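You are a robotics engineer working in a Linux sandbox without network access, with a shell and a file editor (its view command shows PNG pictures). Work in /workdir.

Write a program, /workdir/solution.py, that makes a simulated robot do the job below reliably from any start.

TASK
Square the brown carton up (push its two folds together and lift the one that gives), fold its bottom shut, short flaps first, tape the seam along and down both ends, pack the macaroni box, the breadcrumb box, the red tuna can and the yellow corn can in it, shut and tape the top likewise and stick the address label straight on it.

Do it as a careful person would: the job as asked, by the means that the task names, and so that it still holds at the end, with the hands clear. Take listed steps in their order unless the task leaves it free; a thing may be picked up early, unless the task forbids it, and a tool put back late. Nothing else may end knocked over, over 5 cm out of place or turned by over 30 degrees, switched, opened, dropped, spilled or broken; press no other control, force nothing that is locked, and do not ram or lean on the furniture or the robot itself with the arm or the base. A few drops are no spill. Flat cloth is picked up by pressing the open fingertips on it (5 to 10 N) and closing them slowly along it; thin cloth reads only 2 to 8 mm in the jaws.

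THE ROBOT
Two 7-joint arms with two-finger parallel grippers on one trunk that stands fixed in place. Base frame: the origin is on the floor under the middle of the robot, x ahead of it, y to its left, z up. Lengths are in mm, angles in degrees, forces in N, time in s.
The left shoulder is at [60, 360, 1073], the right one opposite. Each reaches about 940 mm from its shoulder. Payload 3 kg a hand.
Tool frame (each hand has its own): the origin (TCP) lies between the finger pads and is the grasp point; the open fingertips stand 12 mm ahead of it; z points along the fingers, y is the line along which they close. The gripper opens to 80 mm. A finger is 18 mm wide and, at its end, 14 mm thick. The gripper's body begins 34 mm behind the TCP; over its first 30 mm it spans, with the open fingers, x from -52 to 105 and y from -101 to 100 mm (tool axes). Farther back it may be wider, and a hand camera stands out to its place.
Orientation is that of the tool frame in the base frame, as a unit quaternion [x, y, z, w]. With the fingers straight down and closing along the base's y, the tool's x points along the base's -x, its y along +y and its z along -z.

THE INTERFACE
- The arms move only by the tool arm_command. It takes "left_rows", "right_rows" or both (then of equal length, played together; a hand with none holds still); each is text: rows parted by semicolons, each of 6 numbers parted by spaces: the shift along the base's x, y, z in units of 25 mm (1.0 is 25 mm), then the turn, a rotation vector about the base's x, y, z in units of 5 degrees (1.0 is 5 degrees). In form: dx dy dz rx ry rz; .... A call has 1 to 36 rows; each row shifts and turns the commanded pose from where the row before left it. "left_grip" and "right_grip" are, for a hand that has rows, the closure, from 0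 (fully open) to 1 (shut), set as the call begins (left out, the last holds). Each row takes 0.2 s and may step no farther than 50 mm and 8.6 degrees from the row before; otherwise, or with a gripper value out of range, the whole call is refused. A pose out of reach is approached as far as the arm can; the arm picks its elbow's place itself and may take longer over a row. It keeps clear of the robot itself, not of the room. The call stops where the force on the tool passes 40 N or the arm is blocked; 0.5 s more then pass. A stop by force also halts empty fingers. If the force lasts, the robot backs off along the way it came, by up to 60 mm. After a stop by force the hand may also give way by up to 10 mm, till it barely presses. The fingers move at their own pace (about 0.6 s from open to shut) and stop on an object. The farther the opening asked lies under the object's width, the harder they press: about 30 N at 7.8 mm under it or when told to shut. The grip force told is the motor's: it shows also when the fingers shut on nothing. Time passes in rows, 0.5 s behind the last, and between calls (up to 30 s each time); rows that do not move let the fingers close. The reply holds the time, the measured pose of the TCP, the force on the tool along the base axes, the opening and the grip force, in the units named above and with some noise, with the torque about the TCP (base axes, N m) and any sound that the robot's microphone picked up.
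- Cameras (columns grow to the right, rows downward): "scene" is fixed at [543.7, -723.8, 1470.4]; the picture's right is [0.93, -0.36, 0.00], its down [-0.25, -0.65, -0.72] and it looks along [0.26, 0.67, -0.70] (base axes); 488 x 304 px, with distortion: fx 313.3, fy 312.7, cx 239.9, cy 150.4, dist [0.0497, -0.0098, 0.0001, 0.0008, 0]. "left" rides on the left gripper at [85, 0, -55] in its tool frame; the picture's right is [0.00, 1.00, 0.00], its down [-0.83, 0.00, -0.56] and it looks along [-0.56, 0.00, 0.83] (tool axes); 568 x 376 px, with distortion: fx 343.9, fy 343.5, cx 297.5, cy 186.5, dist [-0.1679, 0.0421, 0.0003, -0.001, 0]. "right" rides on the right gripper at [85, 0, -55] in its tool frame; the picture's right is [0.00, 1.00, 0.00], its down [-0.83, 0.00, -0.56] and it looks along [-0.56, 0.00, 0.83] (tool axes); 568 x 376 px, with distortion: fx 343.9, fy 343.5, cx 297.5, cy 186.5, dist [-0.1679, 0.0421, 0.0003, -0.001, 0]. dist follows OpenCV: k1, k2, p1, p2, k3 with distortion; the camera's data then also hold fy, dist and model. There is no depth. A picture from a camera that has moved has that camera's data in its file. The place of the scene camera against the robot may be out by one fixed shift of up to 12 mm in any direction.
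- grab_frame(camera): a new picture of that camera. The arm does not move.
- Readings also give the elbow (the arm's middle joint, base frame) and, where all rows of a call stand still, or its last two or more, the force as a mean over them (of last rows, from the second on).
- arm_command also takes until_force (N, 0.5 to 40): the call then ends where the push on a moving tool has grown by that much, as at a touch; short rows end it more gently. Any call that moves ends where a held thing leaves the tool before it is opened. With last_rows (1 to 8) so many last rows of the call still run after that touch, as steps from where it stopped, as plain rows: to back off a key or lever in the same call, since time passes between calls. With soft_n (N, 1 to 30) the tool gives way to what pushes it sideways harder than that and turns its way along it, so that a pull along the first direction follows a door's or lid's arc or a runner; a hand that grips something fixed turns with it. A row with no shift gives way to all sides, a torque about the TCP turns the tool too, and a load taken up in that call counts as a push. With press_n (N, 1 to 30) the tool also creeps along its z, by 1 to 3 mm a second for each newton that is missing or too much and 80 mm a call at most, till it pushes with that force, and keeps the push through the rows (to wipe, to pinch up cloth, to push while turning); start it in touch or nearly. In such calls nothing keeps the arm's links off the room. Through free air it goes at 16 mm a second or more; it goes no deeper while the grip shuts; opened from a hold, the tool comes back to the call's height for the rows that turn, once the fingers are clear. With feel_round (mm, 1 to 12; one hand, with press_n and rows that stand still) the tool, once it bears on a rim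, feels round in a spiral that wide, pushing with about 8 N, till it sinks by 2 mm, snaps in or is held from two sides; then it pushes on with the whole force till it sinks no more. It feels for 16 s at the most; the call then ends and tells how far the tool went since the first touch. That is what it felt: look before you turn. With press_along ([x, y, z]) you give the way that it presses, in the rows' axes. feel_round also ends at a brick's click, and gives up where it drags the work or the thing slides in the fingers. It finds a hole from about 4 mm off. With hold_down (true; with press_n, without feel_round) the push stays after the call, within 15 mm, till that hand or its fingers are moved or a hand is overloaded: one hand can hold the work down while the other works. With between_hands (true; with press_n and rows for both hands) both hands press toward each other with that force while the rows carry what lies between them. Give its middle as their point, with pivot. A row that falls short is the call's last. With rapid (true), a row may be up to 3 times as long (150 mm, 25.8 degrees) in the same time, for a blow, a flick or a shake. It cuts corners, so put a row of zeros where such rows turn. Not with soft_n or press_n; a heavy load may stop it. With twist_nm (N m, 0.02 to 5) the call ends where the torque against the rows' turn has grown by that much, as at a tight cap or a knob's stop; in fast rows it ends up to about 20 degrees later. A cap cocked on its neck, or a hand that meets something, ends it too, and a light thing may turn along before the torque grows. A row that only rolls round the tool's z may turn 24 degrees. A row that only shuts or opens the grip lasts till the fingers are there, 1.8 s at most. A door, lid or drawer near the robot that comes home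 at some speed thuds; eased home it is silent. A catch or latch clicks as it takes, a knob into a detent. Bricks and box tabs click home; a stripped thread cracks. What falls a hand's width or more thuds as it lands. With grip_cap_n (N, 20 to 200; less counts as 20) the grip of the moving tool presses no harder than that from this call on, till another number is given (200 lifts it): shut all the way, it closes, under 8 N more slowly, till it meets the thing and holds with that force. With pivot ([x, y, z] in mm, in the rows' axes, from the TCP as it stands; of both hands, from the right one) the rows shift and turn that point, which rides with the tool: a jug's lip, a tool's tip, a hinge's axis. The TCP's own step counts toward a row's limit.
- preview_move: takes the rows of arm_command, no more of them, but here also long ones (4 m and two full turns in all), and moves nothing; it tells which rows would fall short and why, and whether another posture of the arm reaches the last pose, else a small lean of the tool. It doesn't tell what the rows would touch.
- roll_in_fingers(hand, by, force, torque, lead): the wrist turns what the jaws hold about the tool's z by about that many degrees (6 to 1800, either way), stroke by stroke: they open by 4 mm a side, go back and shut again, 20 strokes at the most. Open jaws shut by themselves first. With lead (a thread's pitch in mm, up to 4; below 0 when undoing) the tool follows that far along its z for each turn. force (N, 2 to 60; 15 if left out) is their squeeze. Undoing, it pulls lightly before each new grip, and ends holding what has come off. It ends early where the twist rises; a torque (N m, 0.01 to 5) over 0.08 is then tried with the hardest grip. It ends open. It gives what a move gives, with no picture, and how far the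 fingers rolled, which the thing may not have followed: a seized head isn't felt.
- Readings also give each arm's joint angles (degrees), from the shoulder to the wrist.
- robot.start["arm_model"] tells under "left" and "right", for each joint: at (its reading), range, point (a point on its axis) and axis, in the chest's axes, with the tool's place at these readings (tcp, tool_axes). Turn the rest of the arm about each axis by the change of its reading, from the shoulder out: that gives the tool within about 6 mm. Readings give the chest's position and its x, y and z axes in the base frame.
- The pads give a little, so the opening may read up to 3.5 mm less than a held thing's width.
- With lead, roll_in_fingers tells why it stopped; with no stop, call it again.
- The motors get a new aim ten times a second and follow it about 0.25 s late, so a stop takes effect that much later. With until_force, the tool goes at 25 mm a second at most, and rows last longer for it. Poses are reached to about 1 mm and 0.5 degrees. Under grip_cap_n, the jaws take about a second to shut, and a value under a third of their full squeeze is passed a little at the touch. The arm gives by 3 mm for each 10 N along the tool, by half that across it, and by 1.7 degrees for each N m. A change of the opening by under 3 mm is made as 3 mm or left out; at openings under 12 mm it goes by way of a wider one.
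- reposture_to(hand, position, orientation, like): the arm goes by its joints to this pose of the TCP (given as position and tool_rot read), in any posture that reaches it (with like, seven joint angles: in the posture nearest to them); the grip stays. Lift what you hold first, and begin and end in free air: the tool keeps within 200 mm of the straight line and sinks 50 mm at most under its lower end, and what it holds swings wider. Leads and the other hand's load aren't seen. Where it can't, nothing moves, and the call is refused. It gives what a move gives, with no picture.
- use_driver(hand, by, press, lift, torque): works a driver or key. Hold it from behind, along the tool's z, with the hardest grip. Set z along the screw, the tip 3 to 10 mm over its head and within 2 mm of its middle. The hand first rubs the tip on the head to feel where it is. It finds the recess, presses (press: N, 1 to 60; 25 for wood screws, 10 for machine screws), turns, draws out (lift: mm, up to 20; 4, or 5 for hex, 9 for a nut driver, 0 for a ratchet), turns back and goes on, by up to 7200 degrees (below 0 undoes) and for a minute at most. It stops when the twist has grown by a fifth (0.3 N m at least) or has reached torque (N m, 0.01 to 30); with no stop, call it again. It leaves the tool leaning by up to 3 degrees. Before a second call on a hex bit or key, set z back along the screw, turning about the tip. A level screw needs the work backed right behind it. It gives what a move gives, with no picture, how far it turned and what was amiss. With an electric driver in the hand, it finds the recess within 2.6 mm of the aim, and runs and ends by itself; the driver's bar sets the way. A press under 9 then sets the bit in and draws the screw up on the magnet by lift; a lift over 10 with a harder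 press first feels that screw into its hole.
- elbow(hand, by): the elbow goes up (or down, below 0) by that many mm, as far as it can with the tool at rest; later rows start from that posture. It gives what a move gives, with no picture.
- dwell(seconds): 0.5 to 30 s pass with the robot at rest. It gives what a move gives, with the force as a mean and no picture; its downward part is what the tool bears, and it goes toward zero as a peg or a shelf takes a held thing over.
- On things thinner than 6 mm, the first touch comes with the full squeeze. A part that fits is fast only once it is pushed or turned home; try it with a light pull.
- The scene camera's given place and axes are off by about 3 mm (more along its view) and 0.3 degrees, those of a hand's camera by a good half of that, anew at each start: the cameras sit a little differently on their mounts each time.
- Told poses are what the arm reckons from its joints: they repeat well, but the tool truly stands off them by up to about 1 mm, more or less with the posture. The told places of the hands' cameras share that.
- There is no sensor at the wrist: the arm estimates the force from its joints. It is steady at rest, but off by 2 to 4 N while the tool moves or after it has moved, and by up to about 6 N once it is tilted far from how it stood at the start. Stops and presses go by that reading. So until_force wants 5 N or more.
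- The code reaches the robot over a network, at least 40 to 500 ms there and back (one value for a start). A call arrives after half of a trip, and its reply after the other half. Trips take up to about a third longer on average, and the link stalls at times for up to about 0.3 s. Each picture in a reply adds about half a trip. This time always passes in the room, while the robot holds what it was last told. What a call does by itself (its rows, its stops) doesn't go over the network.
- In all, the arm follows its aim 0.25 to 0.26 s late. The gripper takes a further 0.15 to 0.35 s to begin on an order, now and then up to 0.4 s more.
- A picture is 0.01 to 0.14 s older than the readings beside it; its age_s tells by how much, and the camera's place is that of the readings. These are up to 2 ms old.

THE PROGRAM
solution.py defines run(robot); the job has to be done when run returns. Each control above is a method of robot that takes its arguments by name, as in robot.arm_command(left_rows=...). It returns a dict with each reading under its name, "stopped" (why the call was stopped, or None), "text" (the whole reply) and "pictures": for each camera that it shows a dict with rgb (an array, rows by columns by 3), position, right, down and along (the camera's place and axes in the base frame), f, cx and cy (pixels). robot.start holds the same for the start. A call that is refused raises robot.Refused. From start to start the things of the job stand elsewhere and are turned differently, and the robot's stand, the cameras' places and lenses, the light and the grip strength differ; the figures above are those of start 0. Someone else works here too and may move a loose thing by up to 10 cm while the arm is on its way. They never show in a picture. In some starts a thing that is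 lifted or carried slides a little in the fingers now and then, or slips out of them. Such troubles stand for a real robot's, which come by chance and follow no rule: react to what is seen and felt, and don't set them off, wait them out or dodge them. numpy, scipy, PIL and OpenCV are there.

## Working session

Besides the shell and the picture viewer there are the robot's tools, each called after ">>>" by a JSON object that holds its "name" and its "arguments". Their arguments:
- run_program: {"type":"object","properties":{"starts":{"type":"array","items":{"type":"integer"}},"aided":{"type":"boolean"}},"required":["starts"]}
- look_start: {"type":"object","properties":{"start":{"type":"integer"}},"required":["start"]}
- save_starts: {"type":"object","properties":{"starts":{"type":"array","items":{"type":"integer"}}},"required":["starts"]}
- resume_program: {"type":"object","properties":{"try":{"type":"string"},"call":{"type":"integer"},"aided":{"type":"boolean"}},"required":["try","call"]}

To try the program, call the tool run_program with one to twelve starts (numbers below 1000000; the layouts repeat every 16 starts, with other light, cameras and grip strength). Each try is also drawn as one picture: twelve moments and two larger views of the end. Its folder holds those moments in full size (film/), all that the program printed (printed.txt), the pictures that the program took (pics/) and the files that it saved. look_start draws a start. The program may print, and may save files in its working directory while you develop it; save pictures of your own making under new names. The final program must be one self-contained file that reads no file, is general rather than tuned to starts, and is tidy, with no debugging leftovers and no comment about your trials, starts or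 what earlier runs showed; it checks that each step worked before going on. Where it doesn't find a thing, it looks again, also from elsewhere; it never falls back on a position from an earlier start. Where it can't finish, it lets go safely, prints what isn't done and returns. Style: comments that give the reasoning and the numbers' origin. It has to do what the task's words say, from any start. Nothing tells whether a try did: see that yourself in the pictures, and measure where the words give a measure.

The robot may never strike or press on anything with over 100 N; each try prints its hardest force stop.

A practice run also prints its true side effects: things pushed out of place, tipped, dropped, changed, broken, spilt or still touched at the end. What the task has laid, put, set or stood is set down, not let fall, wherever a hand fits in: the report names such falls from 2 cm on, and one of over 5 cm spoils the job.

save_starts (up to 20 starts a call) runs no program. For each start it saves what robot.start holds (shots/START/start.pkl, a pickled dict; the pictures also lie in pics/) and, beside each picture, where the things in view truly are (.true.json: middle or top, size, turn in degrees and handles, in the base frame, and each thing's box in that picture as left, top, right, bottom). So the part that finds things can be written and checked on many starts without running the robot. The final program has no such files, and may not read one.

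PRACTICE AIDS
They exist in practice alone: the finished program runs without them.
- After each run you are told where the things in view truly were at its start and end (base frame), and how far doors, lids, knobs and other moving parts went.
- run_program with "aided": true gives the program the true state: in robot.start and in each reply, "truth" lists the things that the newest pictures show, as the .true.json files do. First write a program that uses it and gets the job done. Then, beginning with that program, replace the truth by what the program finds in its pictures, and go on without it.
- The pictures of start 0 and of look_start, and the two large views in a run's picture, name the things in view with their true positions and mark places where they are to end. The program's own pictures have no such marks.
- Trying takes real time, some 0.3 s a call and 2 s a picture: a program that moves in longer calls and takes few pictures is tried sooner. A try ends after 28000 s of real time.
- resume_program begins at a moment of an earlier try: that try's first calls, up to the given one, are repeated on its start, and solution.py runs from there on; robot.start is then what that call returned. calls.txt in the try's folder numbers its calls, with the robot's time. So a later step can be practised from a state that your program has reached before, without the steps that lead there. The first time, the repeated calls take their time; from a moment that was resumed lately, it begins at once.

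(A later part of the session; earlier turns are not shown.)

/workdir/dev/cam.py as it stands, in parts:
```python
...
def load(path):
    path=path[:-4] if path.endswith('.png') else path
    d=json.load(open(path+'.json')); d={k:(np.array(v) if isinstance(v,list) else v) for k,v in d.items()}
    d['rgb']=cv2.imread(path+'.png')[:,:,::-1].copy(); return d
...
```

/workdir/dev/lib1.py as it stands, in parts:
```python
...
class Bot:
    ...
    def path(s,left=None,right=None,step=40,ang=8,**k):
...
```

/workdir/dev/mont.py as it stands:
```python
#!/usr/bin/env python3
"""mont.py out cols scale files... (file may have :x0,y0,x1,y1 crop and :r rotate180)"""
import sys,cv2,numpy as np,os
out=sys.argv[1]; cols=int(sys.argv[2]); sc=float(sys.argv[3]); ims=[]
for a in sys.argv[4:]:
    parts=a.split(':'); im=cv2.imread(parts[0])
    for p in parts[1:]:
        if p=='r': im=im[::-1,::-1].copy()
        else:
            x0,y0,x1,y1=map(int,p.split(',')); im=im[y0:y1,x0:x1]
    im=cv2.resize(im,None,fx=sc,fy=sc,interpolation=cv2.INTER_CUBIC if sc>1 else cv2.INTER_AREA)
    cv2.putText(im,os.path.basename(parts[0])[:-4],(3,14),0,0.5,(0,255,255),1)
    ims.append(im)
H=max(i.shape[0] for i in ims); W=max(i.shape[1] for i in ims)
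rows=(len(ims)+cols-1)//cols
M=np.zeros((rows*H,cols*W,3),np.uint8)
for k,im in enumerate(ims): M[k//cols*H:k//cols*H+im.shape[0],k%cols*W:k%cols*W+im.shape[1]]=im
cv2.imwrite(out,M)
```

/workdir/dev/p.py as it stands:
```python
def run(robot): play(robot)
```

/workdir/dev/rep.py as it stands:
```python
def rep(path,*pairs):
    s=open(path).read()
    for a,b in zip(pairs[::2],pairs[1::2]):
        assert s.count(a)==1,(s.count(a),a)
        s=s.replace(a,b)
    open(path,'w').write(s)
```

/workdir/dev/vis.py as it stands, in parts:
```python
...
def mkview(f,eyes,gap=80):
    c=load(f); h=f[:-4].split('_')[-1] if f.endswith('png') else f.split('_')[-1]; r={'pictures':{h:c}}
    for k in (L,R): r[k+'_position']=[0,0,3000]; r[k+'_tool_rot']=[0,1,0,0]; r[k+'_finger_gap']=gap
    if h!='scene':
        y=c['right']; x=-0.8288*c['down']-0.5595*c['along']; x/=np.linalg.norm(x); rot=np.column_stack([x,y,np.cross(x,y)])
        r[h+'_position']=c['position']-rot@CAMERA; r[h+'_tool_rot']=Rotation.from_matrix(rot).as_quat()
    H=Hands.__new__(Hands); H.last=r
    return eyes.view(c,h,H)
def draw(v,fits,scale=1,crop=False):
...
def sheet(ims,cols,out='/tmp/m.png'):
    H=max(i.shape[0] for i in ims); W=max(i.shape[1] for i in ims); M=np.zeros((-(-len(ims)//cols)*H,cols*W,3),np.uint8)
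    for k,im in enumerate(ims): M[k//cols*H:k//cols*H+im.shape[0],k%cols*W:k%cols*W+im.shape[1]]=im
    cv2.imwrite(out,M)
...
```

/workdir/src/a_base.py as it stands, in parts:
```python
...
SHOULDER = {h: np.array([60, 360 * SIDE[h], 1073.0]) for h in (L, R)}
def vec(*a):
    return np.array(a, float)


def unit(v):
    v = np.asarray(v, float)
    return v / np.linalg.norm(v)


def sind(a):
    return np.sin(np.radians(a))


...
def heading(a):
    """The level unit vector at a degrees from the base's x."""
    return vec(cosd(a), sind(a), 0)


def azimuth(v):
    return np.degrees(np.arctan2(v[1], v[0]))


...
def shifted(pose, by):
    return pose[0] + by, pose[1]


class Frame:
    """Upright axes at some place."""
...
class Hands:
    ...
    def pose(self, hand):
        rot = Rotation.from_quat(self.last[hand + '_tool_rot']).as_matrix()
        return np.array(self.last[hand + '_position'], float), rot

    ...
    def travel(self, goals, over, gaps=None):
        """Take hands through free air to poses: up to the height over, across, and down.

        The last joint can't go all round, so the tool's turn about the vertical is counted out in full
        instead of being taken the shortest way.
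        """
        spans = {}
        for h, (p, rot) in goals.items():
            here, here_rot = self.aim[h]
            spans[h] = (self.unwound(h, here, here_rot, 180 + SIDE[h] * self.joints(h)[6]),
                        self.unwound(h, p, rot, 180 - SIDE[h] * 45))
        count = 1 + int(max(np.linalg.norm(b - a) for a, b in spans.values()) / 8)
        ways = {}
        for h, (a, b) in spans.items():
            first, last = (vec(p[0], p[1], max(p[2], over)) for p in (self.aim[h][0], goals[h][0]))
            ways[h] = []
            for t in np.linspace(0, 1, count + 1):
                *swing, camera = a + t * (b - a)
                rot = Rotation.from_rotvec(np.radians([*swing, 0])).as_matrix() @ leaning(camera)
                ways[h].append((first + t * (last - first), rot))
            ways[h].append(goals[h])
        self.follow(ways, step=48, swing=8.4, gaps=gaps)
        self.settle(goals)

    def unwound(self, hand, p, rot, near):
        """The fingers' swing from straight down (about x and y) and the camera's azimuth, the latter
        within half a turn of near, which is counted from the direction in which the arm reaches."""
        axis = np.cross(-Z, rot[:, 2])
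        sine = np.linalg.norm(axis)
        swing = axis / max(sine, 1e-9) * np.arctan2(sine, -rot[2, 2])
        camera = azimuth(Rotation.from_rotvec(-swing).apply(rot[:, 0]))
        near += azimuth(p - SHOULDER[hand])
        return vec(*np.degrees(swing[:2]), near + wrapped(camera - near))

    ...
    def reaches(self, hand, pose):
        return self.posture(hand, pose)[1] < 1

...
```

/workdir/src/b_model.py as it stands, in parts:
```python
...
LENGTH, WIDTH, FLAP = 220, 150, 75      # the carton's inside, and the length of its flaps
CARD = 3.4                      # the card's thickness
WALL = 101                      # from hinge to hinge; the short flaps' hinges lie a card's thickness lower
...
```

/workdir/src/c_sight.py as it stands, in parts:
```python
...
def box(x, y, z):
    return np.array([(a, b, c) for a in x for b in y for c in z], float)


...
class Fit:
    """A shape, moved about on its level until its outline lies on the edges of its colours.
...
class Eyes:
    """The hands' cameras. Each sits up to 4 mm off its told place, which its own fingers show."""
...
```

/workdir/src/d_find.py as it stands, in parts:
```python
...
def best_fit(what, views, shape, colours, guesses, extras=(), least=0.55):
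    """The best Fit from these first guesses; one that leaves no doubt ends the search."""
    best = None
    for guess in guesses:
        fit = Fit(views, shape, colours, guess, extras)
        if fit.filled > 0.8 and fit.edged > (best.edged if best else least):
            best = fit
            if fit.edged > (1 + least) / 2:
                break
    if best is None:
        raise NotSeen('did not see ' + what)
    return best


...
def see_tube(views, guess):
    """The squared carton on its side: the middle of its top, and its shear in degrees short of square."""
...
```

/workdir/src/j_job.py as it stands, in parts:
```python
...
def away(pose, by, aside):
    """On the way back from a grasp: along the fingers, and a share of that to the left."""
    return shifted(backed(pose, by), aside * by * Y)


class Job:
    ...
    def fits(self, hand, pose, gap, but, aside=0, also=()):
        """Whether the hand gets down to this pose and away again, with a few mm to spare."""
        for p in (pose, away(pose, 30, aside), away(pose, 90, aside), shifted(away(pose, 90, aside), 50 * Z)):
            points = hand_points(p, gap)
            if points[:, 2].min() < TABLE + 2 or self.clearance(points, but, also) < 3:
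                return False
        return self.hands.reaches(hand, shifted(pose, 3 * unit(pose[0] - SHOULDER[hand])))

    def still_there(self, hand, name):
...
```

```bash
cd /workdir && grep -v TRUTH runs/034_start12/log.txt | grep '^#' | tail -12 | cut -c1-420; grep '^#4[2-7]' runs/033_start12/log.txt | cut -c1-300; python3 -c "
import pickle;s=pickle.load(open('shots/0/start.pkl','rb'));print(s['arm_model']['right']['range'],s['arm_model']['left']['range'])"
```

```text
#37 pic right
#38 t57 r pick:859 e0.6/0.2 908.0 -396.6 807.8 F -2.1 2.6 -0.6 T -0.31 -0.10 -0.04 g66.0 q -5 70 -1 51 43 42 93 
#39 t59 r pick:860 e0.5/0.1 922.4 -383.2 778.9 F -1.1 0.9 -0.9 T 0.06 -0.15 -0.04 g66.0 q -4 84 -2 30 40 46 99 
#40 t61 r pick:860 e0.6/0.1 922.6 -382.9 779.3 F -0.2 0.9 -1.4 T 0.05 -0.11 -0.01 g50.1 q -4 84 -2 30 40 46 99 
#41 t62 r pick:861 e0.4/0.2 889.3 -414.5 851.9 F -2.0 0.2 -1.5 T -0.10 -0.28 -0.07 g50.1 q -6 60 -1 63 44 41 90 
#42 pic right
#43 t70 r set_down:870 e1.4/0.3 826.2 -324.9 803.3 F -2.6 2.3 -1.1 T -0.17 -0.20 0.21 g50.1 q 12 75 -4 38 -30 80 -71 
#44 t72 r set_down:871 e1.2/0.2 824.4 -325.9 779.2 F -2.3 1.6 2.4 T 0.10 -0.28 0.25 g50.1 q 12 77 -4 37 -30 78 -71 stopped in row 1 (right hand): UF
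#45 t74 r set_down:873 e0.1/0.0 824.4 -325.9 779.1 F -2.3 1.1 2.2 T 0.08 -0.25 0.26 g63.9 q 12 77 -4 37 -30 78 -71 
#46 t76 r set_down:874 e1.7/0.3 827.6 -286.4 836.3 F -0.7 0.1 0.7 T 0.10 -0.04 -0.01 g63.9 q 25 84 -46 27 13 86 -81 
#47 t78 l from_abov:771 e82.5/0.3 520.3 164.4 1100.7 F 0.2 -0.6 -0.5 T 0.02 0.07 0.06 g80.1 q 10 -9 11 124 2 64 21 right hand out of reach, approached as far as the arm can: row 1 (row 1: the arm is stretched; short by 32.0 mm and 0.0 degrees)
#47 t78 r from_abov:771 e389.1/96.9 827.6 -286.4 836.4 F -0.8 0.1 1.0 T 0.11 -0.06 0.00 g80.1 q 25 84 -46 27 13 86 -81 right hand out of reach, approached as far as the arm can: row 1 (row 1: the arm is stretched; short by 32.0 mm and 0.0 degrees)
#42 pic right
#43 t70 r set_down:868 e2.6/0.6 824.6 -325.2 801.2 F -3.1 2.7 -1.2 T -0.15 -0.24 0.14 g50.1 q 12 73 -5 41 -28 77 -71 
#44 t72 r set_down:869 e1.2/0.2 823.3 -325.8 778.5 F -2.4 -1.2 1.3 T 0.28 -0.28 0.30 g50.1 q 12 76 -5 39 -28 77 -71 
#45 t73 r set_down:871 e1.0/0.5 823.6 -325.8 778.3 F -1.9 0.4 0.1 T 0.00 -0.22 0.18 g64.2 q 12 78 -5 36 -28 78 -71 
#46 t75 r set_down:872 e11.8/0.4 826.8 -293.0 826.8 F -2.2 1.2 -0.6 T -0.04 -0.33 0.06 g64.2 q 18 80 -17 27 -16 85 -75 right hand out of reach, approached as far as the arm can: row 3 (row 3: the arm is stretched; short by 12.0 mm and 0.0 degrees)
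#47 t78 l from_abov:771 e1.2/0.4 499.6 89.1 1129.3 F 0.1 -0.5 0.4 T 0.05 0.16 0.07 g80.1 q 14 -7 16 118 2 68 29 
#47 t78 r from_abov:771 e12.0/0.4 587.7 -386.9 1120.5 F -2.0 0.2 2.7 T 0.06 -0.18 -0.02 g80.1 q 18 -5 -20 117 -2 68 -1 
[[-164.0, 164.0], [-99.0, 99.0], [-164.0, 164.0], [6.0, 174.0], [-164.0, 164.0], [-33.0, 179.0], [-209.0, 119.0]] [[-164.0, 164.0], [-99.0, 99.0], [-164.0, 164.0], [6.0, 174.0], [-164.0, 164.0], [-33.0, 179.0], [-209.0, 119.0]]
```

```bash
cd /workdir && cat > /tmp/e.py <<'EOF'
import sys; sys.path.insert(0,'dev')
from rep import rep
rep('src/a_base.py',"""            first, last = (vec(p[0], p[1], max(p[2], over)) for p in (self.aim[h][0], goals[h][0]))
""","""            first, last = (self.raised(h, pose, over) for pose in (self.aim[h], goals[h]))
""","""    def unwound(self, hand, p, rot, near):
""",'''    def raised(self, hand, pose, height):
        """The place at this height over a pose, drawn in toward the shoulder where the arm is too short."""
        p, rot = pose
        if p[2] >= height:
            return p
        places = [vec(p[0], p[1], height) - by * heading(azimuth(p - SHOULDER[hand])) for by in range(0, 100, 15)]
        return next((place for place in places if self.reaches(hand, (place, rot))), places[0])

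    def unwound(self, hand, p, rot, near):
''')
rep('src/j_job.py',"""        return self.hands.reaches(hand, shifted(pose, 3 * unit(pose[0] - SHOULDER[hand])))
""","""        return all(self.hands.reaches(hand, shifted(p, 3 * unit(pose[0] - SHOULDER[hand])))
                   for p in (pose, away(pose, 90, aside)))
""")
EOF
python3 /tmp/e.py;  (python3 dev/dry.py 0 1 2 3 4 5 6 7 > /tmp/d1 2>&1 & python3 dev/dry.py 8 9 10 11 12 13 14 15 > /tmp/d2 2>&1; wait); cat /tmp/d1 /tmp/d2 | sed 's/pick maca \[90. 33.  0. 12. 15.\]; pick brea \[90. 33.  0. 11. 22.\];/../; s/  */ /g' | grep -v " near .* [2-4] " | cut -c1-230; dev/b p.py
```

```text
layout 0 t781 322 68 work [ 668. -130.] pick corn [180. 0. 0. 20.]; slide [-47. 2.] y-2 ; pull brea >[ 844. -326.]; pick brea [-114. 0. 0. 16.]; pick maca [358. 35. 0. 19.]; .. pick tuna [270 28 0 12 0]; pick corn [270 10 0 12 0]
layout 1 t801 336 72 work [ 668. -175.] pick tuna [90. 0. 0. 18.]; pick corn [180. 0. 0. 20.]; slide [-55. 5.] y0 ; pull brea >[ 844. -411.]; pick brea [-99. 0. 0. 16.]; pick maca [12. 24. 0. 19.]; .. pick tuna [270 28 0 12 0]; pi
layout 2 t744 300 62 work [ 668. -138.] slide [-41. 0.] y16 {'maca': 1}; pick brea [330. 35. 5. 16.]; pick maca [183. 0. 0. 19.]; .. pick tuna [270 28 0 12 0]; pick corn [285 10 0 12 0]
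layout 3 t784 323 68 work [668. -23.] slide [-55. 2.] y0 ; pull brea >[ 865. -211.]; pull brea >[ 831. -220.]; pick brea [-89. 0. 0. 16.]; pull maca >[847. -9.]; pick maca [79. 35. -5. 19.]; .. pick tuna [285 28 0 12 0]; pick corn
layout 4 t792 329 70 work [ 668. -194.] pick tuna [ 0. 24. 0. 18.]; pick corn [90. 0. 0. 20.]; slide [-55. 52.] y0 ; pick brea [355. 24. -5. 16.]; pick maca [38. 35. -5. 19.]; .. pick tuna [270 28 0 12 0]; pick corn [225 10 0 12 0
layout 5 t798 330 70 work [ 668. -175.] pick tuna [180. 0. 0. 18.]; slide [-55. 2.] y0 ; pull brea >[ 874. -292.]; pick brea [-68. 12. 5. 16.]; pull maca >[ 863. -142.]; pick maca [51. 24. 0. 19.]; .. pick tuna [315 28 0 12 0]; pi
 make_room/pull_nearer:231 right near macaroni box -3 [ 867. -138. 802.]
layout 6 t772 310 64 work [ 668. -128.] slide [-15. 0.] y17 ; pick brea [ 9. 24. 5. 16.]; pull maca >[ 861. -165.]; pick maca [75. 24. 0. 19.]; .. pick tuna [330 28 0 12 0]; pick corn [270 10 0 12 0]
layout 7 t810 337 72 work [ 668. -175.] pick corn [90. 0. 0. 20.]; pick tuna [90. 0. 0. 18.]; slide [-64. 44.] y-2 {'tape': 0}; pick brea [ 1. 24. 5. 16.]; pull maca >[ 861. -189.]; pick maca [-70. 12. 5. 19.]; .. pick tuna [300 2
layout 8 t830 346 74 work [668. -46.] pick tuna [90. 0. 0. 18.]; pick corn [-30. 35. 0. 20.]; slide [-33. 2.] y-4 ; pick brea [ 9. 24. 5. 16.]; pull maca >[ 865. -101.]; pull maca >[860. -82.]; pick maca [354. 24. 0. 19.]; .. pick
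 upend/quarter_turn:375 left near feeder 1 [690. 97. 899.]
layout 9 t781 321 68 work [ 668. -175.] pick tuna [60. 0. 0. 18.]; slide [-55. 37.] y0 {'brea': 2}; pick brea [-27. 12. 5. 16.]; pull maca >[ 852. -188.]; pick maca [-85. 0. 5. 19.]; .. pick tuna [285 28 0 12 0]; pick corn [270 10
layout 10 t799 336 72 work [ 668. -173.] pick tuna [60. 0. 0. 18.]; pick corn [90. 0. 0. 20.]; slide [-55. 2.] y0 ; pick brea [ 2. 24. 5. 16.]; pull maca >[ 855. -117.]; pick maca [-87. 0. 10. 19.]; .. pick tuna [270 28 0 12 0]; p
layout 11 t760 307 64 work [ 668. -123.] slide [-55. 2.] y0 ; pick brea [325. 35. 5. 16.]; pull maca >[ 871. -144.]; pick maca [342. 24. 0. 19.]; .. pick tuna [270 28 0 12 0]; pick corn [270 10 0 12 0]
layout 12 t813 344 74 work [ 668. -175.] pick corn [90. 0. 0. 20.]; pick tuna [90. 0. 0. 18.]; slide [-65. 27.] y19 {'brea': 3}; pull brea >[ 862. -381.]; pick brea [51. 12. 0. 16.]; pull maca >[ 866. -209.]; pick maca [75. 24. 0.
layout 13 t796 330 70 work [ 668. -144.] pick corn [90. 0. 0. 20.]; slide [-57. 41.] y-5 {'tape': 0}; pull brea >[ 838. -262.]; pick brea [75. 0. 0. 16.]; pull maca >[847. -99.]; pick maca [84. 35. 0. 19.]; .. pick tuna [270 28 0 
layout 14 t779 322 68 work [ 668. -175.] pick corn [90. 0. 0. 20.]; slide [-55. 2.] y0 ; pick brea [296. 24. 5. 16.]; pull maca >[ 837. -211.]; pick maca [89. 0. 0. 19.]; .. pick tuna [270 28 0 12 0]; pick corn [285 10 0 12 0]
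layout 15 t805 330 70 work [ 668. -175.] pick tuna [30. 12. 0. 18.]; slide [-24. 0.] y-15 ; pull brea >[ 840. -251.]; pick brea [-78. 0. 0. 16.]; pull maca >[ 832. -116.]; pick maca [94. 24. 0. 19.]; .. pick tuna [270 28 0 12 0]; 
```

>>> {"name": "run_program", "arguments": {"starts": [12], "aided": true}}

```text
start 12: the program ran to its end; ended at 181 s after 90 calls; force stops 0; side effects: none; picture: runs/035_start12/film.png
truly, at the start (base frame, mm): brown carton middle [709.0, -301.0, 752.0], turned -71.0 degrees; macaroni box middle [929.0, -192.0, 770.0], turned -105.0 degrees; brown carton inside top [667.0, -316.0, 828.0], turned -71.0 degrees; breadcrumb box middle [927.0, -381.0, 767.0], turned -129.0 degrees; red tuna can middle [639.0, -111.0, 769.0], turned 110.0 degrees; yellow corn can middle [671.0, 27.0, 771.0], turned -119.0 degrees; address label middle [875.0, -5.0, 825.0], turned -88.0 degrees; brown carton left bottom flap middle [618.0, -296.0, 758.0], turned to 0.0 degrees (shut 90.0, open 0.0); brown carton front bottom flap middle [626.0, -330.0, 752.0], turned to 0.0 degrees (shut 90.0, open 0.0); brown carton back bottom flap middle [675.0, -472.0, 761.0], turned to 0.0 degrees (shut 90.0, open 0.0); brown carton right bottom flap middle [690.0, -504.0, 754.0], turned to -0.0 degrees (shut 90.0, open 0.0); brown carton left wall middle [698.0, -268.0, 758.0], turned to 2.0 degrees (shut 90.0, open 0.0); label feeder middle [901.0, -4.0, 787.0], turned -88.0 degrees; brown carton back wall middle [759.0, -443.0, 761.0], turned to 178.0 degrees (shut 90.0, open 0.0)
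truly, at the end (base frame, mm): brown carton middle [669.0, -273.0, 752.0], turned -89.0 degrees; macaroni box middle [825.0, -319.0, 804.0], turned -90.0 degrees; red tuna can middle [583.0, 56.0, 769.0], turned 110.0 degrees; yellow corn can middle [671.0, 27.0, 771.0], turned -119.0 degrees; address label middle [875.0, -5.0, 825.0], turned -88.0 degrees; brown carton back bottom flap middle [580.0, -271.0, 905.0], turned to 0.0 degrees (shut 90.0, open 0.0); brown carton back wall middle [669.0, -269.0, 905.0], turned to 88.5 degrees (shut 90.0, open 0.0); brown carton left bottom flap middle [582.0, -162.0, 829.0], turned to -0.0 degrees (shut 90.0, open 0.0); brown carton right bottom flap middle [587.0, -385.0, 829.0], turned to -0.0 degrees (shut 90.0, open 0.0); brown carton left wall middle [666.0, -159.0, 829.0], turned to 91.5 degrees (shut 90.0, open 0.0); brown carton right wall middle [672.0, -383.0, 829.0], turned to 91.5 degrees (shut 90.0, open 0.0); brown carton back top flap middle [758.0, -267.0, 906.0], turned to -0.3 degrees (shut 90.0, open 0.0); brown carton left top flap middle [751.0, -157.0, 829.0], turned to 0.0 degrees (shut 90.0, open 0.0); brown carton right top flap middle [757.0, -381.0, 829.0], turned to -0.1 degrees (shut 90.0, open 0.0); brown carton front bottom flap middle [580.0, -276.0, 752.0], turned to -0.0 degrees (shut 90.0, open 0.0)
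truly, parts that move: brown carton left bottom flap turns from 90 (shut) to 0 (open) degrees: 0 at the start, 0 to 0 on the way, -0 at the end; brown carton front bottom flap turns from 90 (shut) to 0 (open) degrees: 0 at the start, -0.1 to 0.5 on the way, -0 at the end; brown carton back bottom flap turns from 90 (shut) to 0 (open) degrees: 0 at the start, 0 to 0 on the way, 0 at the end; brown carton right bottom flap turns from 90 (shut) to 0 (open) degrees: -0 at the start, -0 to -0 on the way, -0 at the end; brown carton left wall turns from 90 (shut) to 0 (open) degrees: 2 at the start, 2 to 135 on the way, 91.5 at the end; brown carton back wall turns from 90 (shut) to 0 (open) degrees: 178 at the start, 45 to 178 on the way, 88.5 at the end; brown carton left top flap turns from 90 (shut) to 0 (open) degrees: 0 at the start, 0 to 0 on the way, 0 at the end; brown carton front top flap turns from 90 (shut) to 0 (open) degrees: 0 at the start, 0 to 0.3 on the way, 0.3 at the end
FAILED square the carton up did not see the squared carton
```

```bash
cd /workdir && ls runs/035_start12/pics/*.png | tail -5; tail -22 runs/035_start12/log.txt | grep '^#' | cut -c1-200; cat > /tmp/t.py <<'EOF'
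exec(open('dev/vis.py').read())
fs=sorted(glob.glob('runs/035_start12/pics/*.png'))
e=Eyes(); [mkview(f,e) for f in fs[:5] if 'scene' not in f]
vs=[mkview(f,e) for f in fs[-5:-3]]
def shape(shear):
    tube = box((-WALL / 2 - FLAP, WALL / 2 + FLAP), (-LENGTH / 2 - CARD, LENGTH / 2 + CARD), (-WIDTH - 2 * CARD, 0))
    return [tube - np.outer(tube[:, 2] + WIDTH / 2 + CARD, Y) * sind(shear)]
f=Fit(vs,shape,['brown'],Frame((669,-271,906.8),1),[(0,10)])
print(f.values,f.edged,f.filled,f.points)
sheet([draw(v,[f],1.3) for v in vs],2)
EOF
python3 /tmp/t.py
```

```text
runs/035_start12/pics/109_left.png
runs/035_start12/pics/110_right.png
runs/035_start12/pics/111_left.png
runs/035_start12/pics/112_right.png
runs/035_start12/pics/113_scene.png
#87 pic right
[ 667.5 -269.     1.1   -2.7] 0.8275862068965517 0.7429467084639498 319.0
```

View /tmp/m.png

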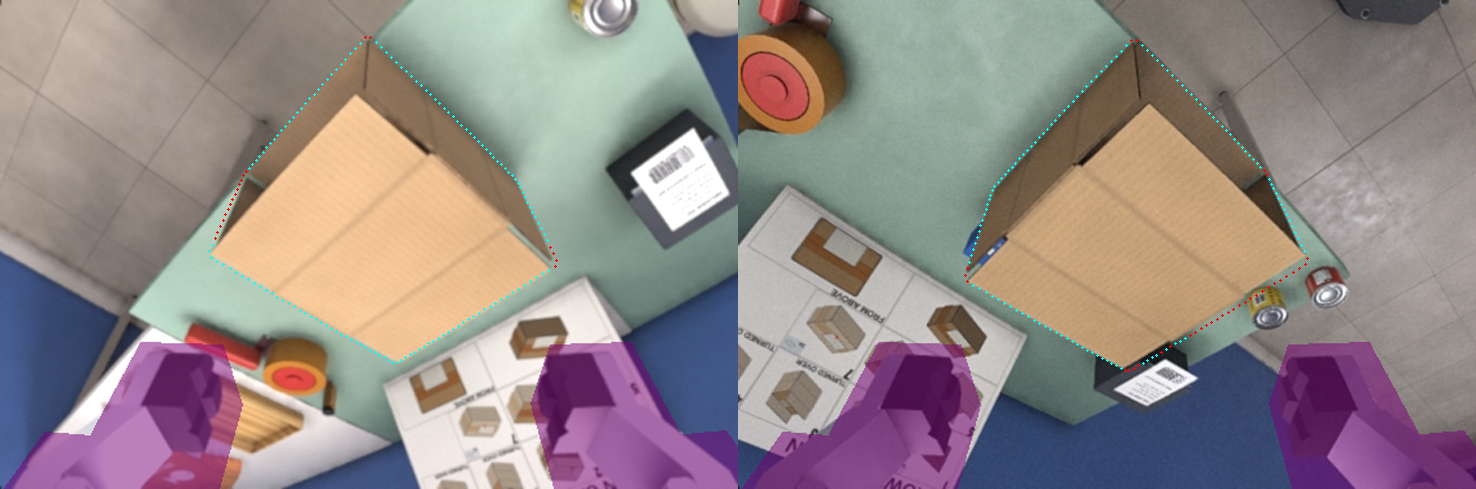

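```bash
cd /workdir && cat > /tmp/e.py <<'EOF'
import sys; sys.path.insert(0,'dev')
from rep import rep
rep('src/d_find.py',"""        tube = box((-WALL / 2 - FLAP, WALL / 2 + FLAP), (-LENGTH / 2 - CARD, LENGTH / 2 + CARD), (-WIDTH - 2 * CARD, 0))
        return [tube - np.outer(tube[:, 2] + WIDTH / 2 + CARD, Y) * sind(shear)]
""","""        x, y = WALL / 2 + FLAP, LENGTH / 2
        parts = [box((-x, x), (2 - y, y - 2), (-WIDTH - 2 * CARD, 0)),
                 box((CARD - x, x - CARD), (-y - CARD, y + CARD), (2 - WIDTH - CARD, -2 - CARD))]
        return [part - np.outer(part[:, 2] + WIDTH / 2 + CARD, Y) * sind(shear) for part in parts]
""","if fit.filled > 0.8 and","if fit.filled > 0.75 and")
EOF
python3 /tmp/e.py; cat > /tmp/t.py <<'EOF'
exec(open('dev/vis.py').read())
fs=sorted(glob.glob('runs/035_start12/pics/*.png'))
e=Eyes(); [mkview(f,e) for f in fs[:5] if 'scene' not in f]
vs=[mkview(f,e) for f in fs[-5:-3]]
bf=best_fit
def best_fit(*a,**k):
    f=bf(*a,**k); print(f.values,f.edged,f.filled,f.points); return f
see_tube(vs,Frame((669,-271,906.8),1))
EOF
python3 /tmp/t.py; dev/b p.py 35 s1
```

```text
[ 667.6 -270.5    1.5   -1.7] 0.9679633867276888 0.9519450800915332 437.0
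035_start12 MARK s1 call 70 real 96
```

>>> {"name": "resume_program", "arguments": {"try": "035_start12", "call": 70, "aided": true}}

```text
start 12: the program ran to its end; ended at 854 s after 295 calls; force stops 0; side effects: none; picture: runs/036_start12/film.png
truly, at the start (base frame, mm): brown carton middle [709.0, -301.0, 752.0], turned -71.0 degrees; macaroni box middle [929.0, -192.0, 770.0], turned -105.0 degrees; brown carton inside top [667.0, -316.0, 828.0], turned -71.0 degrees; breadcrumb box middle [927.0, -381.0, 767.0], turned -129.0 degrees; red tuna can middle [639.0, -111.0, 769.0], turned 110.0 degrees; yellow corn can middle [671.0, 27.0, 771.0], turned -119.0 degrees; address label middle [875.0, -5.0, 825.0], turned -88.0 degrees; brown carton left bottom flap middle [618.0, -296.0, 758.0], turned to 0.0 degrees (shut 90.0, open 0.0); brown carton front bottom flap middle [626.0, -330.0, 752.0], turned to 0.0 degrees (shut 90.0, open 0.0); brown carton back bottom flap middle [675.0, -472.0, 761.0], turned to 0.0 degrees (shut 90.0, open 0.0); brown carton right bottom flap middle [690.0, -504.0, 754.0], turned to -0.0 degrees (shut 90.0, open 0.0); brown carton left wall middle [698.0, -268.0, 758.0], turned to 2.0 degrees (shut 90.0, open 0.0); label feeder middle [901.0, -4.0, 787.0], turned -88.0 degrees; brown carton back wall middle [759.0, -443.0, 761.0], turned to 178.0 degrees (shut 90.0, open 0.0)
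truly, at the end (base frame, mm): brown carton middle [693.0, -250.0, 802.0], turned -179.0 degrees; address label middle [683.0, -139.0, 855.0], turned -88.0 degrees; brown carton back top flap middle [683.0, -134.0, 853.0], turned to 90.2 degrees (shut 90.0, open 0.0); brown carton front top flap middle [692.0, -211.0, 853.0], turned to 90.2 degrees (shut 90.0, open 0.0); brown carton right top flap middle [614.0, -173.0, 849.0], turned to 89.9 degrees (shut 90.0, open 0.0); brown carton back wall middle [682.0, -96.0, 802.0], turned to 92.6 degrees (shut 90.0, open 0.0); brown carton right wall middle [576.0, -176.0, 802.0], turned to 87.4 degrees (shut 90.0, open 0.0); brown carton left top flap middle [761.0, -173.0, 849.0], turned to 89.9 degrees (shut 90.0, open 0.0); brown carton left wall middle [799.0, -170.0, 802.0], turned to 87.4 degrees (shut 90.0, open 0.0)
truly, parts that move: brown carton left bottom flap turns from 90 (shut) to 0 (open) degrees: 0 at the start, 0 to 128.2 on the way, 89.7 at the end; brown carton front bottom flap turns from 90 (shut) to 0 (open) degrees: 0 at the start, -63.8 to 90.3 on the way, 90 at the end; brown carton back bottom flap turns from 90 (shut) to 0 (open) degrees: 0 at the start, -62.8 to 90.3 on the way, 90 at the end; brown carton right bottom flap turns from 90 (shut) to 0 (open) degrees: -0 at the start, -0 to 125.1 on the way, 89.7 at the end; brown carton left wall turns from 90 (shut) to 0 (open) degrees: 2 at the start, 2 to 135 on the way, 87.4 at the end; brown carton back wall turns from 90 (shut) to 0 (open) degrees: 178 at the start, 45 to 178 on the way, 92.6 at the end; brown carton left top flap turns from 90 (shut) to 0 (open) degrees: 0 at the start, 0 to 117.7 on the way, 89.9 at the end; brown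 carton front top flap turns from 90 (shut) to 0 (open) degrees: 0 at the start, -82.2 to 90.3 on the way, 90.2 at the end
```

```bash
cd /workdir && W=170 dev/s 036 | grep -i "^SEE\|STEP\|heard\|stop\|reach\|elbow\|repost" | sed 's/stopped in row [0-9]* //' | cut -c1-150; cat runs/036_start12/printed.txt
```

```text
STEP 1 square the carton up
#85 t178 r reposture_to 530 -418 1167 F -2 -0 0 g80 
SEE tube [ 665 -272 906.8] y0 [-1.9] q0.96/0.92/431 ERR [-2 0 0. ] 89.9
STEP 2 stand it bottom up
STEP 3 fold the short bottom flaps
SEE carton [ 645 -174 927. ] y-90 [0 0 1 0 0.1] q0.92/0.92/353 ERR [-1 0 0. ] 0.6
STEP 4 turn its seam toward the robot
SEE carton [ 646 -176 927. ] y-90 [ 1 -1 99 96 -0.2] q0.90/0.83/382 ERR [-0 0 0. ] 0.2
SEE carton [ 674 -175 927. ] y-0 [ 0 0 108 77. 2. ] q0.90/0.84/376 ERR [-1 0 0. ] -0.1
SEE carton [ 679 -174 927. ] y-0 [ 0 0 106 77. 1.8] q0.91/0.85/378 ERR [-1 0 0. ] -0.5
SEE carton [ 673. -174 927. ] y-0 [ 0 0. 107 77. 2.1] q0.92/0.84/376 ERR [-1 0 0. ] -0.4
STEP 5 shut the bottom
SEE carton [ 672 -173 927. ] y-0 [-31 -32 108 77. 1.9] q0.87/0.77/403 ERR [-1 0 0. ] -0.5
STEP 6 tape the bottom
SEE carton [ 671 -172 927. ] y1 [90 91 84 90. 3.3] q0.95/0.93/151 ERR [-3 1 0. ] -0.6
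SEE gun [ 694 -682 779. ] y8 q0.98/0.99/142 
#167 t377 r tape:1231 e2.7/0 742 -169 1131 F 0 1 1 g21 heard: rip, rip, rip, rip
#170 t387 r tape:1236 e1.4/0 471 -178 1104 F -1 1 -1 g21 heard: rip, rip, rip, rip
#171 t395 r tape:1237 e0.4/1 395 -178 972 F -4 1 -5 g21 heard: rip, rip
#172 t398 r tape:1239 e1.5/0 402 -180 1207 F -1 1 -5 g21 heard: snap
STEP 7 stand it upright
#179 t419 r reposture_to 536 -316 1188 F -0 2 0 g80 
SEE carton [ 673 -172. 927. ] y1 [88 92 85 90. 2.3] q0.94/0.87/426 ERR [-1 1. 0. ] -0.4
STEP 8 open its top wide
SEE carton [ 664 -174 854.5] y-1 [ 2 2 3 0 -2.7] q0.95/0.90/336 ERR [-0 0 0. ] 0.3
STEP 9 pack the macaroni box
SEE carton [ 663. -173 854.5] y-2 [-44 -45 2 -0 -2.4] q0.88/0.84/419 ERR [-0 0 0. ] 0.0
SEE goods maca [ 824 -318. 784. ] y90 q1.00/1.00/137 ERR [-1 1. 0. ] 0.1
STEP 10 pack the breadcrumb box
SEE carton [ 665 -172 854.5] y-1 [-44 -44 3 -2 -2.5] q0.90/0.86/424 ERR [-1 0 0. ] 0.2
SEE goods brea [ 823 -319 750. ] y90 q1.00/1.00/116 ERR [-0 0 0. ] 0.4
STEP 11 pack the tuna can
SEE carton [ 665 -172 854.5] y-1 [-44 -45 2 -2 -2.7] q0.92/0.85/424 ERR [-1 1. 0. ] 0.1
SEE goods tuna [584. 55 750. ] y-2 q0.98/1.00/95 ERR [ 1. -0 0. ] 0.0
STEP 12 pack the corn can
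SEE carton [ 665 -172 854.5] y-1 [-44 -45. 2 -2 -2.7] q0.92/0.86/426 ERR [-1 0 0. ] 0.1
SEE goods corn [670 27 750. ] y100 q1.00/1.00/91 ERR [-0 0 0. ] 0.0
STEP 13 shut the top
SEE carton [ 666 -172 854.5] y-1 [-44 -45. 3 -2 -2.5] q0.91/0.85/425 ERR [-0 0 0. ] 0.1
SEE carton [ 687 -172 854.5] y-1 [-44 -44 102 75. -2.4] q0.81/0.75/394 ERR [-0 0 0. ] -0.2
STEP 14 tape the top
SEE carton [ 684. -173 854.5] y1 [91 89 84 90. -2.1] q0.91/0.90/146 ERR [-5 1 0. ] -0.6
SEE gun [ 695 -681 779. ] y8 q0.99/0.99/142 
#313 t744 r tape:1230 e1.1/1 818 -170 985 F 4 3 -6 g23 heard: rip
#314 t750 r tape:1231 e2.1/0 754 -171 1058 F -0 3 1 g21 heard: snap, rip, rip, rip, rip
#317 t759 r tape:1236 e0.9/0 482 -178 1032 F -0 5 -1 g21 heard: rip, rip, rip, rip
#319 t770 r tape:1239 e1.5/0 414 -180 1135 F -1 2 -6 g21 heard: snap
STEP 15 stick the label on
SEE carton NOT the long flaps stand at 101 and 96 degrees
SEE carton NOT the long flaps stand at 109 and 93 degrees
SEE carton [ 687 -173. 854.5] y1 [92 94 88 87 -2.4] q0.95/0.91/414 ERR [-2 0 0. ] -0.4
SEE label [817 -7. 825. ] y1 q0.98/1.00/86 ERR [-0 0. 0. ] -0.3
#357 t848 l reposture_to 553 -27 1116 F 0 0 -0 g80 
SEE carton NOT the long flaps stand at 101 and 97 degrees
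SEE carton NOT the long flaps stand at 107 and 93 degrees
SEE carton [ 685 -172. 854.5] y1 [90 92 88 87 -2.2] q0.85/0.82/425 ERR [-2 1. 0. ] 0.4
SEE label [ 623 -136 857.9] y1 q0.96/0.97/119 ERR [-2 4 2.9] -0.3
```

View /workdir/runs/036_start12/film.png

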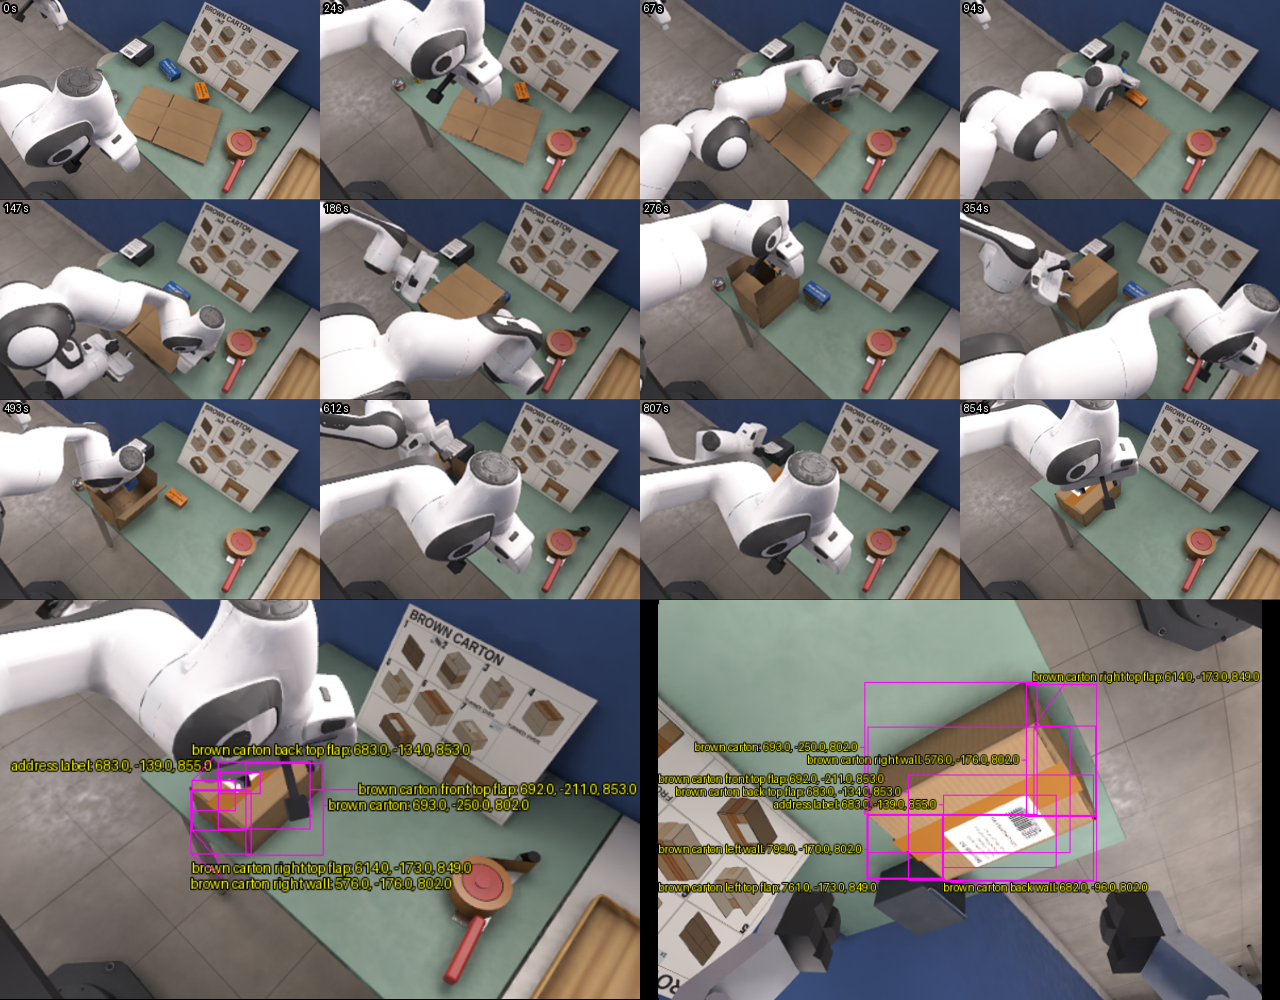

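```bash
cd /workdir && grep -n "STEP\|TRUTH" runs/036_start12/log.txt | sed 's/.*TRUTH//' | grep -o "STEP.*\|left W [-0-9]*@[^;]*" | uniq | head -30; sed -n '/STEP 4/,/STEP 5/p' runs/036_start12/log.txt | grep swing | sed 's/ q .*//' | cut -c1-120;  sed -n '/STEP 6/,/STEP 7/p;/STEP 14/,/STEP 15/p' runs/036_start12/log.txt | grep "r tape" | sed 's/ q [-0-9 ]*/ /' | cut -c1-150; ls runs/036_start12/pics/*.png | tail -20 | xargs -n1 basename | tr '\n' ' '
```

```text
STEP 1 square the carton up
left W 92@[666, -162, 829]
STEP 2 stand it bottom up
STEP 3 fold the short bottom flaps
left W 90@[648, -64, 876]
STEP 4 turn its seam toward the robot
left W 90@[648, -65, 876]
left W 87@[564, -176, 876]
left W 88@[569, -175, 876]
left W 88@[563, -175, 876]
STEP 5 shut the bottom
left W 87@[562, -173, 876]
STEP 6 tape the bottom
left W 87@[563, -177, 876]
left W 87@[563, -178, 876]
STEP 7 stand it upright
left W 87@[563, -176, 876]
STEP 8 open its top wide
STEP 9 pack the macaroni box
left W 88@[775, -177, 802]
STEP 10 pack the breadcrumb box
left W 87@[779, -177, 802]
STEP 11 pack the tuna can
left W 87@[779, -177, 802]
STEP 12 pack the corn can
left W 87@[779, -177, 802]
STEP 13 shut the top
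STEP 14 tape the top
STEP 15 stick the label on
left W 87@[801, -170, 802]
#106 t247 r swing_rou:1130 e0.2/0.2 569.4 -175.2 980.2 F -1.9 1.0 0.4 T -0.11 -0.08 0.07 g29.4
#107 t249 r swing_rou:1131 e0.7/0.2 569.1 -175.6 979.6 F -3.1 -0.4 0.4 T -0.03 -0.24 0.06 g3.3
#108 t252 r swing_rou:1137 e0.7/0.1 664.6 -252.5 979.7 F -1.7 2.7 -2.4 T -0.29 -0.12 0.08 g3.3
#109 t254 r swing_rou:1138 e1.0/0.1 672.0 -252.8 979.4 F -2.9 1.3 -1.1 T -0.28 -0.16 -0.01 g3.3
#110 t255 r swing_rou:1140 e0.9/0.0 672.0 -252.7 979.5 F -2.6 1.6 -1.7 T -0.26 -0.20 0.01 g30.3
#111 t256 r swing_rou:1141 e0.7/0.0 672.3 -252.1 1039.5 F -0.7 2.0 -1.0 T -0.26 -0.11 -0.09 g30.3
#116 t263 r swing_rou:1130 e0.5/0.5 674.0 -251.7 979.9 F 0.2 1.3 1.6 T -0.12 0.03 0.05 g30.0
#117 t264 r swing_rou:1131 e0.8/0.4 673.3 -252.6 980.0 F -0.8 2.1 0.1 T -0.16 0.00 0.01 g3.3
#118 t265 r swing_rou:1137 e0.8/0.3 673.2 -252.6 980.0 F -0.8 2.3 0.0 T -0.17 0.00 0.02 g3.3
#119 t266 r swing_rou:1138 e0.4/0.4 678.7 -252.1 980.1 F -1.5 0.6 1.0 T -0.12 -0.10 -0.10 g3.3
#120 t268 r swing_rou:1140 e0.4/0.4 678.7 -252.1 980.0 F -1.3 1.0 0.9 T -0.14 -0.10 -0.12 g30.3
#121 t269 r swing_rou:1141 e0.9/0.3 678.8 -252.2 1040.8 F -1.9 1.3 -0.5 T -0.11 -0.29 -0.07 g30.3
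#126 t277 r swing_rou:1130 e0.5/0.4 679.2 -252.0 980.4 F -0.1 0.4 -1.1 T -0.04 0.11 0.04 g30.3
#127 t278 r swing_rou:1131 e0.5/0.4 679.5 -252.0 980.2 F -0.9 0.8 -0.4 T -0.14 0.02 0.05 g3.3
#128 t282 r swing_rou:1137 e1.0/0.5 665.8 -251.5 980.4 F -0.7 0.7 1.1 T 0.01 0.01 0.11 g3.3
#129 t283 r swing_rou:1138 e0.9/0.5 672.6 -252.3 980.3 F -2.5 1.0 -0.9 T -0.18 -0.25 0.06 g3.3
#130 t285 r swing_rou:1140 e0.8/0.5 672.6 -252.2 980.2 F -2.4 1.0 -1.0 T -0.13 -0.23 0.06 g30.3
#131 t286 r swing_rou:1141 e1.2/0.4 672.9 -251.8 1040.3 F -0.2 0.9 0.3 T -0.05 -0.06 0.09 g30.3
#157 t354 r tape:1220 e1.1/0.4 694.5 -676.0 977.4 F 0.6 1.7 -0.7 T -0.14 0.02 0.04 g80.1 
#159 t357 r tape:1222 e1.4/0.2 741.5 -676.0 817.8 F -1.1 0.9 0.1 T -0.17 -0.13 0.00 g60.0 
#160 t360 r tape:1223 e0.9/0.2 742.9 -676.5 778.8 F -0.7 0.8 0.1 T -0.06 -0.06 0.18 g60.0 
#161 t361 r tape:1223 e0.5/0.2 742.6 -676.0 779.2 F -2.1 0.7 3.4 T -0.07 0.21 0.17 g21.9 
#162 t363 r tape:1225 e1.0/0.7 742.1 -676.2 928.0 F -0.7 0.5 -4.6 T -0.31 0.30 0.10 g21.9 
#163 t368 r tape:1226 e0.8/0.3 822.2 -168.5 1158.8 F -2.1 2.0 -5.4 T -0.08 0.17 -0.42 g21.9 
#165 t370 r tape:1228 e0.6/0.3 832.5 -168.6 1057.5 F -2.4 2.6 -5.9 T 0.12 0.17 -0.35 g21.9 
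#166 t372 r tape:1230 e2.2/1.7 807.4 -170.1 1056.5 F 2.5 1.6 -7.4 T 0.10 -0.74 -0.31 g22.5 
#167 t377 r tape:1231 e2.7/0.2 742.7 -169.9 1131.2 F 0.6 1.7 1.0 T 0.11 0.04 -0.14 g21.9 heard: rip, rip, rip, rip
#170 t387 r tape:1236 e1.4/0.6 471.3 -178.4 1104.4 F -1.8 1.1 -1.1 T 0.00 -0.18 -0.44 g21.9 heard: rip, rip, rip, rip
#171 t395 r tape:1237 e0.4/1.0 395.4 -178.8 972.3 F -4.7 1.9 -5.2 T -0.08 0.80 -0.23 g21.9 heard: rip, rip
#172 t398 r tape:1239 e1.5/0.7 402.5 -180.1 1207.6 F -1.3 1.3 -5.7 T -0.01 0.23 -0.38 g21.9 heard: snap
#173 t403 r tape:1241 e2.9/0.4 743.3 -678.6 799.8 F -2.9 0.9 -2.9 T -0.07 -0.11 -0.07 g21.9 
#174 t405 r tape:1242 e1.2/1.2 742.2 -675.1 779.7 F -1.7 1.0 0.6 T -0.17 -0.31 -0.05 g21.9 
#175 t407 r tape:1243 e0.3/0.4 742.3 -676.0 778.8 F -2.1 -1.5 0.9 T 0.14 -0.23 -0.01 g60.0 
#176 t409 r tape:1244 e2.0/0.4 742.6 -674.2 928.5 F 0.4 1.3 1.2 T -0.09 -0.01 0.19 g60.0 
#304 t728 r tape:1220 e0.8/0.3 695.3 -683.4 978.3 F -1.0 1.4 0.7 T -0.05 -0.07 0.24 g80.1 
#306 t731 r tape:1222 e1.0/0.4 743.5 -674.5 818.6 F -1.9 1.4 -0.6 T -0.16 -0.19 0.15 g60.0 
#307 t733 r tape:1223 e0.3/0.3 742.4 -674.9 778.9 F -1.8 2.0 -0.3 T -0.21 -0.09 0.06 g60.0 
#308 t735 r tape:1223 e0.8/0.4 742.4 -674.6 779.7 F -4.5 3.7 3.0 T -0.04 -0.31 0.00 g21.9 
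#309 t736 r tape:1225 e1.1/0.5 741.9 -674.7 928.3 F -0.9 2.2 -3.6 T -0.25 0.11 0.09 g21.9 
#310 t741 r tape:1226 e1.0/0.5 835.5 -169.3 1086.0 F -2.6 1.6 -4.1 T -0.08 0.19 -0.38 g21.9 
#312 t742 r tape:1228 e1.0/0.2 844.6 -170.2 985.2 F -1.0 3.1 -5.2 T 0.05 0.20 -0.31 g21.9 
#313 t744 r tape:1230 e1.1/1.6 818.5 -170.5 985.2 F 4.7 3.6 -6.6 T 0.19 -0.77 -0.08 g23.1 heard: rip
#314 t750 r tape:1231 e2.1/0.4 754.3 -171.0 1058.0 F -0.1 3.4 1.0 T 0.10 0.14 -0.28 g21.9 heard: snap, rip, rip, rip, rip
#317 t759 r tape:1236 e0.9/0.2 482.9 -178.0 1032.1 F -0.8 5.2 -1.8 T 0.04 -0.08 -0.10 g21.9 heard: rip, rip, rip, rip
#318 t766 r tape:1237 e0.7/0.9 407.8 -180.7 900.1 F -3.4 2.1 -6.7 T 0.06 0.65 -0.32 g21.9 
#319 t770 r tape:1239 e1.5/0.3 414.1 -180.2 1135.7 F -1.4 2.8 -6.6 T 0.02 0.16 -0.24 g21.9 heard: snap
#320 t775 r tape:1241 e1.0/0.5 743.1 -675.5 799.7 F -2.0 -0.8 -2.6 T 0.01 -0.17 0.12 g21.9 
#321 t776 r tape:1242 e0.8/0.4 743.1 -675.0 779.7 F -1.3 -0.4 -1.2 T 0.01 -0.13 0.28 g21.9 
#322 t778 r tape:1243 e0.6/0.5 743.1 -674.6 778.7 F -1.6 1.5 0.1 T -0.05 -0.29 0.18 g60.0 
#323 t779 r tape:1244 e1.2/0.5 741.7 -674.7 928.3 F -0.3 1.0 -0.6 T -0.11 -0.07 -0.09 g60.0 
321_left.png 322_right.png 334_left.png 335_right.png 351_right.png 353_right.png 359_right.png 375_left.png 376_right.png 378_left.png 379_right.png 381_left.png 382_right.png 384_left.png 408_left.png 409_right.png 412_left.png 413_right.png 415_left.png 416_right.png 
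```

```bash
cd /workdir && P=runs/036_start12/pics; dev/mont.py /tmp/m.png 3 0.9 $P/353_right.png $P/359_right.png $P/375_left.png $P/376_right.png $P/381_left.png $P/382_right.png; grep "r tape" runs/031_start11/log.txt runs/030_start11/log.txt | grep heard | sed 's/ q [-0-9 ]*/ /' | cut -c1-170
```

```text
runs/031_start11/log.txt:#123 t314 r tape:803 e3.2/0.4 742.1 -126.2 1131.5 F -1.4 0.8 5.2 T -0.23 -0.03 -0.62 g21.8 heard: rip, rip, rip, rip
runs/031_start11/log.txt:#126 t323 r tape:808 e1.0/0.6 470.4 -136.3 1104.5 F -3.8 0.4 3.8 T -0.57 -0.21 -0.80 g21.8 heard: rip, rip, rip, rip
runs/031_start11/log.txt:#127 t330 r tape:809 e1.7/1.3 394.1 -138.9 972.5 F -7.9 0.3 -1.9 T -0.63 1.00 -0.62 g21.8 heard: rip, rip
runs/031_start11/log.txt:#128 t334 r tape:811 e0.7/0.4 402.2 -138.9 1207.3 F -3.1 -0.4 -2.5 T -0.47 0.24 -0.82 g21.8 heard: snap
runs/031_start11/log.txt:#261 t668 r tape:802 e2.7/2.0 837.0 -125.8 986.1 F 4.5 1.2 -0.3 T -0.45 -1.02 -0.59 g22.1 heard: rip
runs/031_start11/log.txt:#262 t673 r tape:803 e1.5/0.4 772.9 -124.2 1057.4 F -1.0 0.5 1.9 T -0.44 0.10 -0.53 g21.8 heard: snap, rip, rip, rip
runs/031_start11/log.txt:#265 t683 r tape:808 e1.2/0.9 501.3 -124.7 1032.4 F -1.9 0.2 1.7 T -0.50 0.03 -0.61 g21.8 heard: rip, rip, rip, rip
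runs/031_start11/log.txt:#266 t690 r tape:809 e2.3/1.5 423.5 -123.7 900.7 F -8.5 1.3 -0.1 T -0.70 0.88 -0.47 g21.8 heard: rip, rip, snap, rip
runs/031_start11/log.txt:#267 t694 r tape:811 e2.3/0.3 431.7 -124.6 1136.6 F -2.0 0.1 -1.4 T -0.60 0.33 -0.64 g21.8 heard: snap
```

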